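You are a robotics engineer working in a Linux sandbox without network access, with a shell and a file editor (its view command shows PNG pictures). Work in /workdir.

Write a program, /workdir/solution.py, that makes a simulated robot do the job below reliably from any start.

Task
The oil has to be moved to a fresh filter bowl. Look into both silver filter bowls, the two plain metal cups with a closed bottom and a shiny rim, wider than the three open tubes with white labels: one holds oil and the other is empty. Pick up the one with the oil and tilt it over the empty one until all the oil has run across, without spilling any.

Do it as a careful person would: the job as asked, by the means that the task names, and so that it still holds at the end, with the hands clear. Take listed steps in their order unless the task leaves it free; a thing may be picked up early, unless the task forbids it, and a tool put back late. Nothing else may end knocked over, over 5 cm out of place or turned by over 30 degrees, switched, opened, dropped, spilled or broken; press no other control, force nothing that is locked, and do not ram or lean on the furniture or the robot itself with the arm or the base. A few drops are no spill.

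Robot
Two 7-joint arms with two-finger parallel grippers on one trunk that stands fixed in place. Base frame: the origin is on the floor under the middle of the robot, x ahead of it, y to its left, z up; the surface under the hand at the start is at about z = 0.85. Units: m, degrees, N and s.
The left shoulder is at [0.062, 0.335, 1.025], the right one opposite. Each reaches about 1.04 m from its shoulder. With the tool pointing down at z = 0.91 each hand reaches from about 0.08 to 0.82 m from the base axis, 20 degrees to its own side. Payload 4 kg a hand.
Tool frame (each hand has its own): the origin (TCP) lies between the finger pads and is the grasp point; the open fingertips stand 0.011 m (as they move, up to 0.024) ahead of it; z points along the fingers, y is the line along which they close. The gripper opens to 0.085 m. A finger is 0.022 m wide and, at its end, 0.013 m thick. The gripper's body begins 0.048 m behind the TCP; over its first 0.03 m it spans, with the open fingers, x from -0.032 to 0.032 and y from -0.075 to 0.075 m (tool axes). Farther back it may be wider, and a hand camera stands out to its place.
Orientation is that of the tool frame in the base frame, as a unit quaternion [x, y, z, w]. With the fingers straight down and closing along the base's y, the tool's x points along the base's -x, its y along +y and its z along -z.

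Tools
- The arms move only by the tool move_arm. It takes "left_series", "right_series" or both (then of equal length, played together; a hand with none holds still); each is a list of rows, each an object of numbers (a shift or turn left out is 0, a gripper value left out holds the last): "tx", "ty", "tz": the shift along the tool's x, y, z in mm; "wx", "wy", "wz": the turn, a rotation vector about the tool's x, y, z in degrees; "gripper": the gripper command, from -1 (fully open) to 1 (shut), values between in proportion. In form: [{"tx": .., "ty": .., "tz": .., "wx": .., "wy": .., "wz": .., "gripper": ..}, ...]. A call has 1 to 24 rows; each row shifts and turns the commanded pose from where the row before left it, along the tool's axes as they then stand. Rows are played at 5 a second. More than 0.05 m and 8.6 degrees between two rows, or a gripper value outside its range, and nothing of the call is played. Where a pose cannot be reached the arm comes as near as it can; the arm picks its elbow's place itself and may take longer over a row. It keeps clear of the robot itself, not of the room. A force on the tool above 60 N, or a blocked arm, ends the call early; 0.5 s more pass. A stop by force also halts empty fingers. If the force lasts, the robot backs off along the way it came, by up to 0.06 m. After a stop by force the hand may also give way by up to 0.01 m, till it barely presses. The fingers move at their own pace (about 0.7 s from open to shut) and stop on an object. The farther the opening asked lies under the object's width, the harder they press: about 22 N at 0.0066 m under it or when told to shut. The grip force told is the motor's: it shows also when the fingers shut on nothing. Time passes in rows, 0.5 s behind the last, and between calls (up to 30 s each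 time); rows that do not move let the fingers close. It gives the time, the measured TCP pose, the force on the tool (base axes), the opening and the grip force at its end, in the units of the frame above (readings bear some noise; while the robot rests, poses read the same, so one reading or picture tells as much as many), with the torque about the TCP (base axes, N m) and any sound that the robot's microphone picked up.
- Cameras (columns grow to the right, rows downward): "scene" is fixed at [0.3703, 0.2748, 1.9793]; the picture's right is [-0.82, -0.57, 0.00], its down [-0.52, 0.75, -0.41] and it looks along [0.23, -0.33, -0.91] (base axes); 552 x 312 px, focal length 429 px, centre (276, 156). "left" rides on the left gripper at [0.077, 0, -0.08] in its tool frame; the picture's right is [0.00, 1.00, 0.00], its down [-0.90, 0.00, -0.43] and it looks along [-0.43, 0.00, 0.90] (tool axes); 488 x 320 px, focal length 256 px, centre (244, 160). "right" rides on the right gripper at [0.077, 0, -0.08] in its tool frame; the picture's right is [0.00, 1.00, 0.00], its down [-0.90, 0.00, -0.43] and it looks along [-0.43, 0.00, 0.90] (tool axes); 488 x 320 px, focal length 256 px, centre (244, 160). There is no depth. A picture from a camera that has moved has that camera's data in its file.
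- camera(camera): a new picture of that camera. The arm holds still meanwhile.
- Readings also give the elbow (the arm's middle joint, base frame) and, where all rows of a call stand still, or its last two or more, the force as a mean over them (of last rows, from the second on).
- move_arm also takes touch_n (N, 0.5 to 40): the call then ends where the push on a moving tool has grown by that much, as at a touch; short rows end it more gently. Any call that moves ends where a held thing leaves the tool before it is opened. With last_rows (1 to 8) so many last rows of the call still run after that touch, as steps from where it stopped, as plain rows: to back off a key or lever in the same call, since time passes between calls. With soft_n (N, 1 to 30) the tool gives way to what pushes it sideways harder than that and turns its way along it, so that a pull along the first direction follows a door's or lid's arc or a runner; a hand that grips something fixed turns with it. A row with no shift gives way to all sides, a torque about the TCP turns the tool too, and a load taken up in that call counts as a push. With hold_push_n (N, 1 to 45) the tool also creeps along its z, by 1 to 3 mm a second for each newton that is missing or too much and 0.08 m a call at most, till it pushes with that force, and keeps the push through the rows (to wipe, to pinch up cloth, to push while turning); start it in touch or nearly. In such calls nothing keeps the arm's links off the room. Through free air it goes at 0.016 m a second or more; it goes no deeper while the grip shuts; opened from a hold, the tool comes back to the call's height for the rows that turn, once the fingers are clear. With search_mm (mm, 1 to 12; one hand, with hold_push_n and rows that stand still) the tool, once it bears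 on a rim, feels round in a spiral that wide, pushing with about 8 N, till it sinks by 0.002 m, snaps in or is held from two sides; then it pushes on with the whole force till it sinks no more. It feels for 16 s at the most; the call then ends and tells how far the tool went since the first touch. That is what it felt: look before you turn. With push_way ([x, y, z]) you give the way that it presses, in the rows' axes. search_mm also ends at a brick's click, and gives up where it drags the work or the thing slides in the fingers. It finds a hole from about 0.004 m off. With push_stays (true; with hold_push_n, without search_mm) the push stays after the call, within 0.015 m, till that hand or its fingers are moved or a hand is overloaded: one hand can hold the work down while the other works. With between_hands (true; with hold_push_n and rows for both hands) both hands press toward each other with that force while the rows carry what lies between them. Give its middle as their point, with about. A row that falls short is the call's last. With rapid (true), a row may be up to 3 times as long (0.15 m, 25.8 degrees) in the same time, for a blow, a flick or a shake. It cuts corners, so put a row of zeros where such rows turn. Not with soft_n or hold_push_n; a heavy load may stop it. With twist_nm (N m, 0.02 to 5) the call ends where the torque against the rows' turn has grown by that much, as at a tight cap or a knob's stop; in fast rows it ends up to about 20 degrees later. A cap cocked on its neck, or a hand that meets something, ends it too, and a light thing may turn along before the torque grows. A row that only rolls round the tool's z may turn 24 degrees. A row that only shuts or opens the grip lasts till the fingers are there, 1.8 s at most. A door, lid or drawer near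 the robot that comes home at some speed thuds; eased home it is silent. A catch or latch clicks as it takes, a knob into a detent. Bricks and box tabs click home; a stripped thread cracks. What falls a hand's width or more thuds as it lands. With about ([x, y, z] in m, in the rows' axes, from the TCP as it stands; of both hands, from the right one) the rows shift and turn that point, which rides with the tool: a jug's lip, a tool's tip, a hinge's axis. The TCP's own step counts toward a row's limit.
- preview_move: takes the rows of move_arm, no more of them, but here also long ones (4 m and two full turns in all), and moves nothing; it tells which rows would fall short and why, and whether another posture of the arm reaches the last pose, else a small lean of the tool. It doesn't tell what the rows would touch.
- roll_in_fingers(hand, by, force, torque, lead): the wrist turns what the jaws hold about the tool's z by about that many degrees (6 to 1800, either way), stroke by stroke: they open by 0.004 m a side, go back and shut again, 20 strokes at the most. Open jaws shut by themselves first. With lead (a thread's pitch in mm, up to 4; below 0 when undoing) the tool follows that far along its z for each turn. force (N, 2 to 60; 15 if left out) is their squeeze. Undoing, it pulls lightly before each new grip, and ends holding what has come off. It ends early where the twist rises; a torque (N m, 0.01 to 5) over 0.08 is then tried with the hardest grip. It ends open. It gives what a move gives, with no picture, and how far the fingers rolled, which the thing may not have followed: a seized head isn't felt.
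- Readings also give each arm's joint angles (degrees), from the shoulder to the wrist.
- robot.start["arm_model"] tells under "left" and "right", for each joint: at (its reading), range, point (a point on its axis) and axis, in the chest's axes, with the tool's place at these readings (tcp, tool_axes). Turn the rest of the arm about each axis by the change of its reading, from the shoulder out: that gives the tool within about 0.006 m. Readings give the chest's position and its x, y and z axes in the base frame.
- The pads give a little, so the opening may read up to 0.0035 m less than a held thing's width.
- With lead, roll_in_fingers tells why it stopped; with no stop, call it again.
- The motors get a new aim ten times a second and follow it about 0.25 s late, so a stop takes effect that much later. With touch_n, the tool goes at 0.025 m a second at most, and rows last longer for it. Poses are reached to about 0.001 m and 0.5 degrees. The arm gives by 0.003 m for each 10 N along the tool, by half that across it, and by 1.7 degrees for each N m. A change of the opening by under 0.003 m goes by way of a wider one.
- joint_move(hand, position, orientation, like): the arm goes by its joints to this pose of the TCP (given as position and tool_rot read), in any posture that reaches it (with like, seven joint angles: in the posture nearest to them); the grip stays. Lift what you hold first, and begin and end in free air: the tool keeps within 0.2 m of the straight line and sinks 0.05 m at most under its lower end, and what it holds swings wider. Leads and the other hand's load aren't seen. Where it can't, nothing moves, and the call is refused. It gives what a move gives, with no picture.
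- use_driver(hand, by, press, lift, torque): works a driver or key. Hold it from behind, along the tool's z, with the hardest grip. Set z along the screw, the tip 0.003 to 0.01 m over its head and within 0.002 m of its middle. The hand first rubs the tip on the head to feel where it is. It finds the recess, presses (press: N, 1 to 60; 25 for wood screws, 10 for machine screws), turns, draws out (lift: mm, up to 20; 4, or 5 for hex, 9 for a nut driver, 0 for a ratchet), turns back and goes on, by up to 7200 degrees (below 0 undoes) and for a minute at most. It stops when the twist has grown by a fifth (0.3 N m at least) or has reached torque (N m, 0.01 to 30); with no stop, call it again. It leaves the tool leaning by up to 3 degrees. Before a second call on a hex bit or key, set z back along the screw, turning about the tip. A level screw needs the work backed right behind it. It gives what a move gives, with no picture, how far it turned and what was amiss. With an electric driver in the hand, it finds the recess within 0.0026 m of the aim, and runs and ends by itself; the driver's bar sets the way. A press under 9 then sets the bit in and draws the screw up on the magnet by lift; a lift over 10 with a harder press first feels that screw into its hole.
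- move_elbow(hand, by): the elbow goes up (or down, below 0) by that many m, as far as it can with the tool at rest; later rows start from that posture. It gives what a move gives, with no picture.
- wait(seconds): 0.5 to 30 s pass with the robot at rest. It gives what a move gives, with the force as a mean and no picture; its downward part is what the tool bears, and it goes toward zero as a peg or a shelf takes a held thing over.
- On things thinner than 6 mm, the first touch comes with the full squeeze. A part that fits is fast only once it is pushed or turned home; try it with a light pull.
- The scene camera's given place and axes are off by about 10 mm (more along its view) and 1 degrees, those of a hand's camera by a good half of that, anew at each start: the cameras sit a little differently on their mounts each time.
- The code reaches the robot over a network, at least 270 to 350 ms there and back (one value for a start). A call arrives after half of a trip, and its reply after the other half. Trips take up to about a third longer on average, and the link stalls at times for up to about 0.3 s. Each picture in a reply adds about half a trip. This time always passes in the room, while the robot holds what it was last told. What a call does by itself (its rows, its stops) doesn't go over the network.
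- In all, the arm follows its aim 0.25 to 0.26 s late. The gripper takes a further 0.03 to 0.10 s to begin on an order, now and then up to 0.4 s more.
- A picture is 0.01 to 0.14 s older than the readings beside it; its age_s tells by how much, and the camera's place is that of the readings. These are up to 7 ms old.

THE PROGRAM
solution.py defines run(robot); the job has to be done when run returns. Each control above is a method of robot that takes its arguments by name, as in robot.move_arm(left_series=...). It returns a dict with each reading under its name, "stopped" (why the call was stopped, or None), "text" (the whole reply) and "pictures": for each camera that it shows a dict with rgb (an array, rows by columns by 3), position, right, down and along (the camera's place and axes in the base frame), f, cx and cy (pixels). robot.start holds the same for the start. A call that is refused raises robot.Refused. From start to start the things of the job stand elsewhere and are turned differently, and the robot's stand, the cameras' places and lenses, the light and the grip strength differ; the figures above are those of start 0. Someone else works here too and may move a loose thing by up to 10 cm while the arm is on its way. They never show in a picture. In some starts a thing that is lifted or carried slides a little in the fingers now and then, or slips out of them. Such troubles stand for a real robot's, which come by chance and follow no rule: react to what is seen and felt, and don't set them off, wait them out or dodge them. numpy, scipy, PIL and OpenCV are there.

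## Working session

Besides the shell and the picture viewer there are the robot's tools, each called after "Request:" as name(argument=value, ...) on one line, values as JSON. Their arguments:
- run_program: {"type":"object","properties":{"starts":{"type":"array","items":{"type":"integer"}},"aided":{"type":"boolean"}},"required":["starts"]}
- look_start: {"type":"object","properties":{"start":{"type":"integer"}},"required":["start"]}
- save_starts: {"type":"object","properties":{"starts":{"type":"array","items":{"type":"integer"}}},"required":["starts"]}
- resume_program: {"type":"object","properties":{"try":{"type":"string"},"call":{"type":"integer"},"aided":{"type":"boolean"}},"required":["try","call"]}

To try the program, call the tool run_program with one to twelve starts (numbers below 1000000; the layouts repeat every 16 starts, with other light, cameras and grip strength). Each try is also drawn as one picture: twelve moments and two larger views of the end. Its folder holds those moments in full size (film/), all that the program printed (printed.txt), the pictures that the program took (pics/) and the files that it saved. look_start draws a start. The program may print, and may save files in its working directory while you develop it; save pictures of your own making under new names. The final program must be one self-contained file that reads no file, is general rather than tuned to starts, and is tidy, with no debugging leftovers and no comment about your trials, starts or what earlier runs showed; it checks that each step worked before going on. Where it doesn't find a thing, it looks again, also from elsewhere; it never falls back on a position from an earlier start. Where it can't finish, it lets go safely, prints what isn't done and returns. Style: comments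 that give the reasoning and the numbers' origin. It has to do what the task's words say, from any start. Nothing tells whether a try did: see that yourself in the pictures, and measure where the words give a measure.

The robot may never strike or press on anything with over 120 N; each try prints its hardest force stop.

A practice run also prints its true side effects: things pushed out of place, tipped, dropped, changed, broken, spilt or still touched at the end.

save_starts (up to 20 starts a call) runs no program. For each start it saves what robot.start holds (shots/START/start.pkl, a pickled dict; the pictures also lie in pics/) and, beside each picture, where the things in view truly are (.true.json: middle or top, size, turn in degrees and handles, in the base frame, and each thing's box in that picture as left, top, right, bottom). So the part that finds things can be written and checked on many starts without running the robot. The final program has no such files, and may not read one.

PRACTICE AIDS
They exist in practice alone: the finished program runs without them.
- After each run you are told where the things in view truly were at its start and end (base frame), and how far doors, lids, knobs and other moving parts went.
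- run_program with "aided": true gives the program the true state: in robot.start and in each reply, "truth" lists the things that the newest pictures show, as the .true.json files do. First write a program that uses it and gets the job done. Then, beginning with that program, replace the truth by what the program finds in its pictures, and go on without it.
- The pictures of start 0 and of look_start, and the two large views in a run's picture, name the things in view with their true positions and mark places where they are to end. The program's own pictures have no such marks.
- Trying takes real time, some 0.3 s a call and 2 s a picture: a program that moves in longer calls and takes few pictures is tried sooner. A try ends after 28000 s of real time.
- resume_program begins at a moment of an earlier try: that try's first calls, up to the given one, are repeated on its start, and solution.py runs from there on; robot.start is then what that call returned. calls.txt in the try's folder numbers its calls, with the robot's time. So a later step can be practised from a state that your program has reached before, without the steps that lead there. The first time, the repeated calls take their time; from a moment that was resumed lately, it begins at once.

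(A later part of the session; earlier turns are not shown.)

```bash
cd /workdir && sed -n 720,1169p solution.py
```

```text
class Job:
    def __init__(self, robot):
        self.robot = robot
        readings = dict(robot.start)
        self.arms = [Arm(robot, name, readings) for name in ("left", "right")]
        self.source = self.target = None    # the bowls' places as last seen
        self.home = None                    # where the oil bowl was first picked up
        self.holder = self.grip = None      # the arm that holds the bowl, and how
        self.azimuth = None                 # of the hand at the bowl, while it is down there
        self.pouring = None                 # (azimuth, side, tilt) while the bowl is tilted

    def other(self, arm):
        return self.arms[1 - self.arms.index(arm)]

    # ----- finding the bowls

    def hover(self, arm, place):
        """Bring arm's camera high over place, parking the other arm if it is in the way."""
        pose = arm.look_pose(place, HIGH)
        other = self.other(arm)
        parts = np.linspace(0, 1, 12)[:, None]
        mine = np.vstack([start + parts * (pose[0] - start) for start in (arm.shoulder, arm.pose[0])])
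        theirs = other.shoulder + parts * (other.pose[0] - other.shoulder)
        if min(apart(a, b) for a in mine for b in theirs) < 0.2:    # two half hands, and 0.05 between
            other.park()
        arm.go([arm.risen(), pose], within=0.02)
        arm.raise_elbow()

    def spot(self, view, place, within=MOVED):
        """The places of all bowls within that distance of place in a hand's picture, the clearest first.

        Only in a close look do the rim's edges show apart, so only there is its size tested.
        """
        close = view.origin[2] < HIGH
        least = SURE_CLOSE if close else SURE_FAR
        guesses = [guess for score, guess in find_bowls(view, place, within, 8) if score > least]
        fits = [fit_rim(view, guess, 0.006) for guess in guesses]
        rims = [rim for rim, support in fits if support > SURE_RIM and apart(rim, place) < within]
        return [rim for rim in rims if not close or abs(rim_scale(view, rim) - 1) < SAME_SIZE]

    def look_into(self, arm, place, known=()):
        """Find a bowl near place, other than the known ones, and look into it.  None if there is none."""
        def new(view):
            return [p for p in self.spot(view, place) if all(apart(p, k) > SAME_BOWL for k in known)]

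        self.hover(arm, place)
        places = new(arm.look())
        for _ in range(3):
            if not places:
                return None
            place = places[0]
            arm.go([arm.look_pose(place, LOW)])
            view = arm.look()
            places = new(view)
            if places and apart(places[0], place) < 0.02:
                return Bowl(places[0], oil_share(view, places[0]))
        return None

    def nearer_arm(self, place):
        return min(self.arms, key=lambda arm: apart(arm.shoulder, place))

    def leads(self):
        """Places worth a look: where the bowls were, what the scene camera shows, then a sweep by hand."""
        yield from (place for place in (self.target, self.source) if place is not None)
        scene = View(self.robot.camera(camera="scene")["pictures"]["scene"])
        yield from (place for _, place in find_bowls(scene, WORK_MIDDLE, WORK_HALF)[:4])
        # Six overlapping views, each searched for 0.3 around, cover the bench within the arms' reach.
        for x, y in ((0.5, -0.25), (0.75, -0.2), (0.9, 0.15), (0.6, 0.15), (0.6, 0.5), (0.5, -0.6)):
            middle = np.array([x, y, RIM_Z])
            arm = self.nearer_arm(middle)
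            self.hover(arm, middle)
            yield from self.spot(arm.look(), middle, 0.3)

    def look_into_both(self):
        bowls = []
        for lead in self.leads():
            known = [bowl.place for bowl in bowls]
            arm = self.nearer_arm(lead)
            # The arm reaches 1.04, and a lead may be off by 0.1.
            if not 0.3 < apart(lead, arm.shoulder) < 1.15 or any(apart(lead, k) < SAME_BOWL for k in known):
                continue
            bowl = self.look_into(arm, lead, known)
            if bowl:
                bowls.append(bowl)
            if len(bowls) == 2:
                break
        else:
            raise Disturbed(f"{len(bowls)} of the two bowls found")
        if self.home is None:
            bowls.sort(key=lambda bowl: -bowl.oil)
            if not bowls[0].oil > HAS_OIL > bowls[1].oil:
                raise Disturbed("the bowls do not show as one with oil and one empty")
        else:       # some oil may have run by now, so only their places tell them apart
            bowls.sort(key=lambda bowl: apart(bowl.place, self.source) - apart(bowl.place, self.target))
        return bowls

    def survey(self):
        """Look into both bowls, and set source and target.  Returns the oil that shows in each."""
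        try:
            source, target = self.look_into_both()
        except Disturbed as error:
            print(f"looking again: {error}")
            source, target = self.look_into_both()
        self.source, self.target = source.place, target.place
        return source.oil, target.oil

    # ----- picking up

    def choose_arm(self):
        options = []
        for arm in self.arms:
            grasp = choose_grasp(arm, self.source, self.target)
            pour = grasp and choose_pour(arm, PLANNED_GRIP, self.source, grasp[1], self.target)
            if pour:
                # An arm that pours away from its own side need not reach past the target, among
                # whatever stands there, and leaves the other arm a free view of it.
                options.append((pour[2] != arm.outward, grasp[0] + pour[0], arm))
        if not options:
            raise Disturbed("no arm can both grasp the oil bowl and tilt it over the other")
        return min(options, key=lambda option: option[:2])[2]

    def watch_target(self, watcher):
        """Follow the target in the picture of the arm that hovers over it.  False if it is not there."""
        taken = self.source if self.holder is None else self.held_rim()
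        places = [place for place in self.spot(watcher.look(), self.target) if apart(place, taken) > SAME_BOWL]
        if places and apart(places[0], self.target) > 0.008:    # less is this far view's own error
            self.target = places[0]
        return bool(places)

    def check_target(self, watcher):
        if not (self.watch_target(watcher) or self.watch_target(watcher)):
            raise Disturbed("the bowl to be filled is not where it was")

    def pick_up(self, arm):
        watcher = self.other(arm)
        if apart(arm.pose[0], self.source) > 0.15:
            self.hover(arm, self.source)
        self.hover(watcher, self.target)
        arm.go([arm.look_pose(self.source, LOW)])
        self.check_target(watcher)
        places = [p for p in self.spot(arm.look(), self.source) if apart(p, self.target) > SAME_BOWL]
        if not places:
            raise Disturbed("the oil bowl is not where it was")
        self.source = places[0]
        grasp = choose_grasp(arm, self.source, self.target)
        if grasp is None:
            raise Disturbed("the oil bowl cannot be grasped where it stands")

        # Down to just before the bowl, and measure it once more from there.  The wrist passes
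        # through its straight position on the way, which is smooth only in the arm's own plane.
        arm.raise_elbow()
        azimuth = self.azimuth = grasp[1]
        before = self.source - STAND_OFF * heading(azimuth)
        arm.go([arm.drawn_in(tool_pose(PLANNED_GRIP, before + 0.13 * UP, arm.azimuth_to(before))),
                arm.drawn_in(tool_pose(PLANNED_GRIP, before + 0.13 * UP, azimuth)),
                tool_pose(PLANNED_GRIP, before + STAND_ABOVE * UP, azimuth)], speed=0.1)
        place, support = fit_rim(arm.look(), self.source, 0.008)
        if support < SURE_RIM:
            raise Disturbed("the oil bowl moved while the hand came down")
        self.source = place
        arm.go([tool_pose(PLANNED_GRIP, place - 0.06 * heading(azimuth), azimuth)], speed=0.05)
        self.take(arm, place)
        self.keep_hold()

    def take(self, arm, place):
        """Bring the open fingers round the bowl that stands at place, and shut them."""
        arm.go([tool_pose(PLANNED_GRIP, place, self.azimuth)], within=0.002, speed=0.05)
        arm.shut()
        self.holder, self.grip = arm, PLANNED_GRIP
        if self.home is None and arm.holds_bowl():
            self.home = place

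    # ----- holding

    def held_rim(self):
        position, axes = self.holder.pose
        return position + axes @ bowl_in_tool(self.grip)[1]

    def held_axes(self):
        """The turn of the held bowl from standing upright."""
        return self.holder.pose[1] @ facing(0.0, self.grip.pitch).T

    def under_bowl(self):
        """The place that the held bowl would have if it were set straight down."""
        return np.append(self.held_rim()[:2], RIM_Z)

    def measure_grip(self):
        """Follow the bowl's slides in the fingers.  Returns the picture, or None if it does not show the bowl."""
        arm = self.holder
        if not arm.holds_bowl():
            raise Disturbed("the bowl is not in the fingers")
        view = arm.look()
        grip, support = fit_grip(view, *arm.pose, self.grip)
        if support < SURE_RIM:
            return None
        # Less than this is the measurement's own scatter.
        if np.linalg.norm(np.subtract(grip, self.grip)[:3]) > 0.002 or abs(grip.pitch - self.grip.pitch) > 2.5:
            self.grip = grip
        return view

    def check_grip(self):
        view = self.measure_grip() or self.measure_grip()
        if view is None:
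            raise Disturbed("the bowl does not show in the fingers as it should")
        return view

    def slid(self):
        """How far the bowl is from the planned grip; a degree of swing counts as 2 mm."""
        off = np.subtract(self.grip, PLANNED_GRIP)
        return max(np.linalg.norm(off[:3]), 0.002 * abs(off[3]))

    def sits_well(self, slide):
        """Whether the bowl has slid by less than that, and the fingers press with a third of their 22 N."""
        return self.slid() < slide and self.holder.reading("grasp_force") > 8

    def keep_hold(self):
        """See that the upright bowl sits well in the fingers, and lift it if it is too low.

        A grip that has given would lose the bowl on the next move, so the bowl is then stood
        on the bench right where it is, and taken anew.
        """
        arm = self.holder
        for _ in range(5):
            self.check_grip()
            carried = self.under_bowl() + lift_at(arm, self.under_bowl()) * UP
            if self.sits_well(FIRM_SLIDE) and self.held_rim()[2] < carried[2] - 0.008:
                arm.glide([tool_pose(self.grip, carried, self.azimuth)], speed=0.05)
                self.check_grip()
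            if self.sits_well(FIRM_SLIDE):
                return
            print(f"gripping anew: the bowl has slid by {self.slid():.3f} m")
            self.stand()
            arm.open()
            self.take(arm, self.under_bowl())
        raise Disturbed("the bowl keeps sliding in the fingers")

    def lower(self):
        """Lower the upright bowl till something takes it: a change of 4 N, about its weight when full."""
        below_bench = tool_pose(self.grip, self.under_bowl() - 0.02 * UP, self.azimuth)
        self.holder.glide([below_bench], speed=0.015, touch_n=4.0)

    def stand(self):
        self.lower()
        self.check_grip()
        if abs(self.held_rim()[2] - RIM_Z) > 0.006:     # three times the error of the grip
            raise Disturbed("the bowl does not come to stand on the bench")

    # ----- carrying

    def carry_toward(self, end, end_azimuth, longest):
        """Carry the upright bowl toward end by one of equal stages, none longer than longest.

        It goes low, unless it is high already or the target is in the way.
        """
        arm, start, start_azimuth, grip = self.holder, self.under_bowl(), self.azimuth, self.grip
        share = 1 / np.ceil(max(apart(start, end), 0.001) / longest)
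        way, swing = share * (end - start), share * (end_azimuth - start_azimuth)
        over = (self.held_rim()[2] > RIM_Z + BOWL_HEIGHT
                or carry_gap(start, start_azimuth, start + way, start_azimuth + swing, self.target) < 0.004)
        path = []
        for part, high in [(part, over) for part in np.linspace(0, 1, 5)] + [(1, False)]:
            place = start + part * way
            lift = OVER_RIMS if high else lift_at(arm, place)
            path.append(tool_pose(grip, place + lift * UP, start_azimuth + part * swing))
        # 1.5 N is less than the empty bowl weighs, so the move ends if the bowl slips onto the bench.
        # Where it only skims the bench, its whole weight and its friction may come and go.
        skims = min(self.held_rim()[2] - RIM_Z, lift_at(arm, start + way)) < LIFT / 2
        stopped = arm.glide(path, speed=0.05, spin=15.0, touch_n=8.0 if skims else 1.5)
        self.azimuth = bearing(arm.pose[1][:, 2])
        self.keep_hold()
        if stopped and self.grip is grip and apart(start, self.under_bowl()) < 0.01:
            raise Disturbed(f"something is in the bowl's way: {stopped}")
        arm.raise_elbow()

    def is_at(self, end, azimuth):
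        """Near enough that the next move can take up the rest."""
        return apart(self.under_bowl(), end) < 0.015 and abs(azimuth - self.azimuth) < 7

    def bring_to_target(self):
        """Carry the bowl to beside the target.  Returns the side to pour to."""
        arm = self.holder
        for _ in range(MOST_STAGES):
            self.check_target(self.other(arm))
            here = self.under_bowl()
            pour = choose_pour(arm, self.grip, here, self.azimuth, self.target)
            if pour is None:
                raise Disturbed("the bowl to be filled is out of reach")
            _, azimuth, side = pour
            end = station(self.target, azimuth, side)
            if self.is_at(end, azimuth):
                return side
            # The bowls must not meet (0.073 apart) if the target is moved 0.1 this way after the look.
            self.carry_toward(end, azimuth, np.clip(apart(here, self.target) - 0.185, 0.045, STAGE))
        raise Disturbed("the bowl to be filled does not stay put")

    # ----- pouring

    def tilt_to(self, tilt, spin):
        azimuth, side, start = self.pouring
        tilts = np.linspace(start, tilt, int(abs(tilt - start) / 3) + 2)
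        path = pour_poses(self.grip, self.target, azimuth, side, tilts)
        position, axes = self.holder.pose
        position[2] = max(position[2], path[0][0][2])       # after a slide: up first, then across
        try:
            # A change of 6 N, more than the full bowl weighs, means that something is in the way.
            self.holder.go([(position, axes)] + path, within=0.003, speed=0.05, spin=spin, touch_n=6.0)
        finally:
            self.pouring = azimuth, side, np.degrees(np.arccos(np.clip(self.held_axes()[2, 2], -1, 1)))

    def check_aim(self):
        """Measure the grip and the target's rim, both in one picture of the pouring hand."""
        view = self.check_grip()
        if not self.sits_well(MOST_SLIDE):
            raise Disturbed("the bowl has slid too far in the fingers")
        radial, _ = ring(24)        # the held bowl hides part of the target
        hull = np.vstack([(RIM_OUTER + 0.002) * radial + height * UP for height in (0.001, -0.05)])
        view.hide(self.held_rim() + hull @ self.held_axes().T)
        if self.pouring[2] > 70 or not shown_outline(view, self.target):
            return      # too little of the rim shows past the bowl and the stream
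        place, support = fit_rim(view, self.target, 0.012)
        if support < SURE_RIM:
            self.tilt_back(high=True)
            self.watch_target(self.other(self.holder))
            raise Disturbed("the bowl to be filled is not under the lip")
        if apart(place, self.target) > 0.0015:
            self.target = place

    def pour(self, side):
        arm = self.holder
        self.pouring = self.azimuth, side, 0.0
        self.tilt_to(READY_TILT, 15.0)
        arm.raise_elbow()
        full = arm.load()
        # Slowly while most of the oil runs, so that the stream stays thin and short.
        for tilt, spin in ((55, 6.0), (66, 4.0), (77, 4.0), (88, 4.0), (102, 6.0), (LAST_TILT, 10.0)):
            self.check_aim()
            self.tilt_to(tilt, spin)
        empty = arm.load(5.0)       # and the film on the wall has time to drain
        print(f"poured {full - empty:.1f} N of oil")
        self.tilt_back()

    def tilt_back(self, high=False):
        """Right the bowl, the lip over the target until it cannot drip; with high, above all rims."""
        arm = self.holder
        if self.pouring[2] > READY_TILT + 5:
            self.measure_grip()
            self.tilt_to(READY_TILT, 20.0)
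        self.measure_grip()
        if high:
            azimuth, side, _ = self.pouring
            upright = tool_pose(self.grip, station(self.target, azimuth, side) + OVER_RIMS * UP, azimuth)
            position, axes = arm.pose
            arm.go([(np.append(position[:2], upright[0][2]), axes), upright], speed=0.06, spin=20.0)
        else:
            self.tilt_to(0.0, 20.0)
        self.pouring = None

    # ----- putting down

    def put_back(self):
        """Stand the bowl at its home, or where it is if the target has come too near that; let go."""
        self.keep_hold()
        self.holder.raise_elbow()
        grasp = choose_grasp(self.holder, self.home, self.target)
        for _ in range(MOST_STAGES):
            if grasp is None or self.is_at(self.home, grasp[1]):
                break
            self.carry_toward(self.home, grasp[1], STAGE)
        self.stand()
        self.let_go()

    def let_go(self):
        arm, self.source = self.holder, self.under_bowl()
        arm.open()
        self.holder = self.pouring = None
        self.back_off(arm)

    def back_off(self, arm):
        """Straight back till the fingers are clear of the bowl, then up."""
        position, axes = arm.pose
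        back = position - STAND_OFF * heading(self.azimuth)
        self.azimuth = None
        above = np.append(back[:2], LOW)
        in_line = facing(arm.azimuth_to(above), PLANNED_GRIP.pitch)
        arm.go([(back, axes), (above, axes), (above, in_line)], within=0.03, speed=0.08)
        arm.raise_elbow()

    def recover(self):
        """After a disturbance: get the bowl onto the bench and the hand away from it."""
        for tries_left in range(4, -1, -1):
            if self.holder is None and self.azimuth is None:
                return
            try:
                if self.holder is None:
                    self.back_off(min(self.arms, key=lambda arm: arm.pose[0][2]))
                elif not self.holder.holds_bowl():
                    self.let_go()
                elif self.pouring:
                    self.tilt_back()
                elif tries_left > 1:
                    self.put_back()
                else:
                    self.lower()
                    self.let_go()
            except Disturbed as error:
                print(f"putting down again: {error}")
        if self.holder is not None:
            raise Unfinished("the bowl cannot be brought down to the bench")

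    # ----- all of it

    def do(self):
        """Each round begins with a look into both bowls, so the last look is the proof of the job."""
        for arm in self.arms:
            arm.park()
        for tries_left in range(6, -1, -1):
            in_source, in_target = self.survey()
            if in_source < HAS_OIL:
                if in_target < HAS_OIL:
                    raise Unfinished("no oil shows in either bowl")
                return
            if not tries_left:
                raise Unfinished("oil is left in the first bowl")
            try:
                self.pick_up(self.choose_arm())
                self.pour(self.bring_to_target())
                self.put_back()
            except Disturbed as error:
                print(f"looking again: {error}")
                self.recover()

    def leave(self):
        """End with the bowl on the bench and both hands high above it."""
        self.recover()
        for arm in self.arms:
            arm.go([arm.risen()], within=0.03)


def run(robot):
    job = Job(robot)
    troubles = (Unfinished, Disturbed, robot.Refused)
    try:
        job.do()
        print("done: the oil is in the fresh bowl, and the emptied bowl is back on the bench")
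    except troubles as error:
        print(f"not done: the oil is not known to be in the fresh bowl ({error})")
    try:
        job.leave()
    except troubles as error:
        print(f"not done: the hands are not clear ({error})")
```

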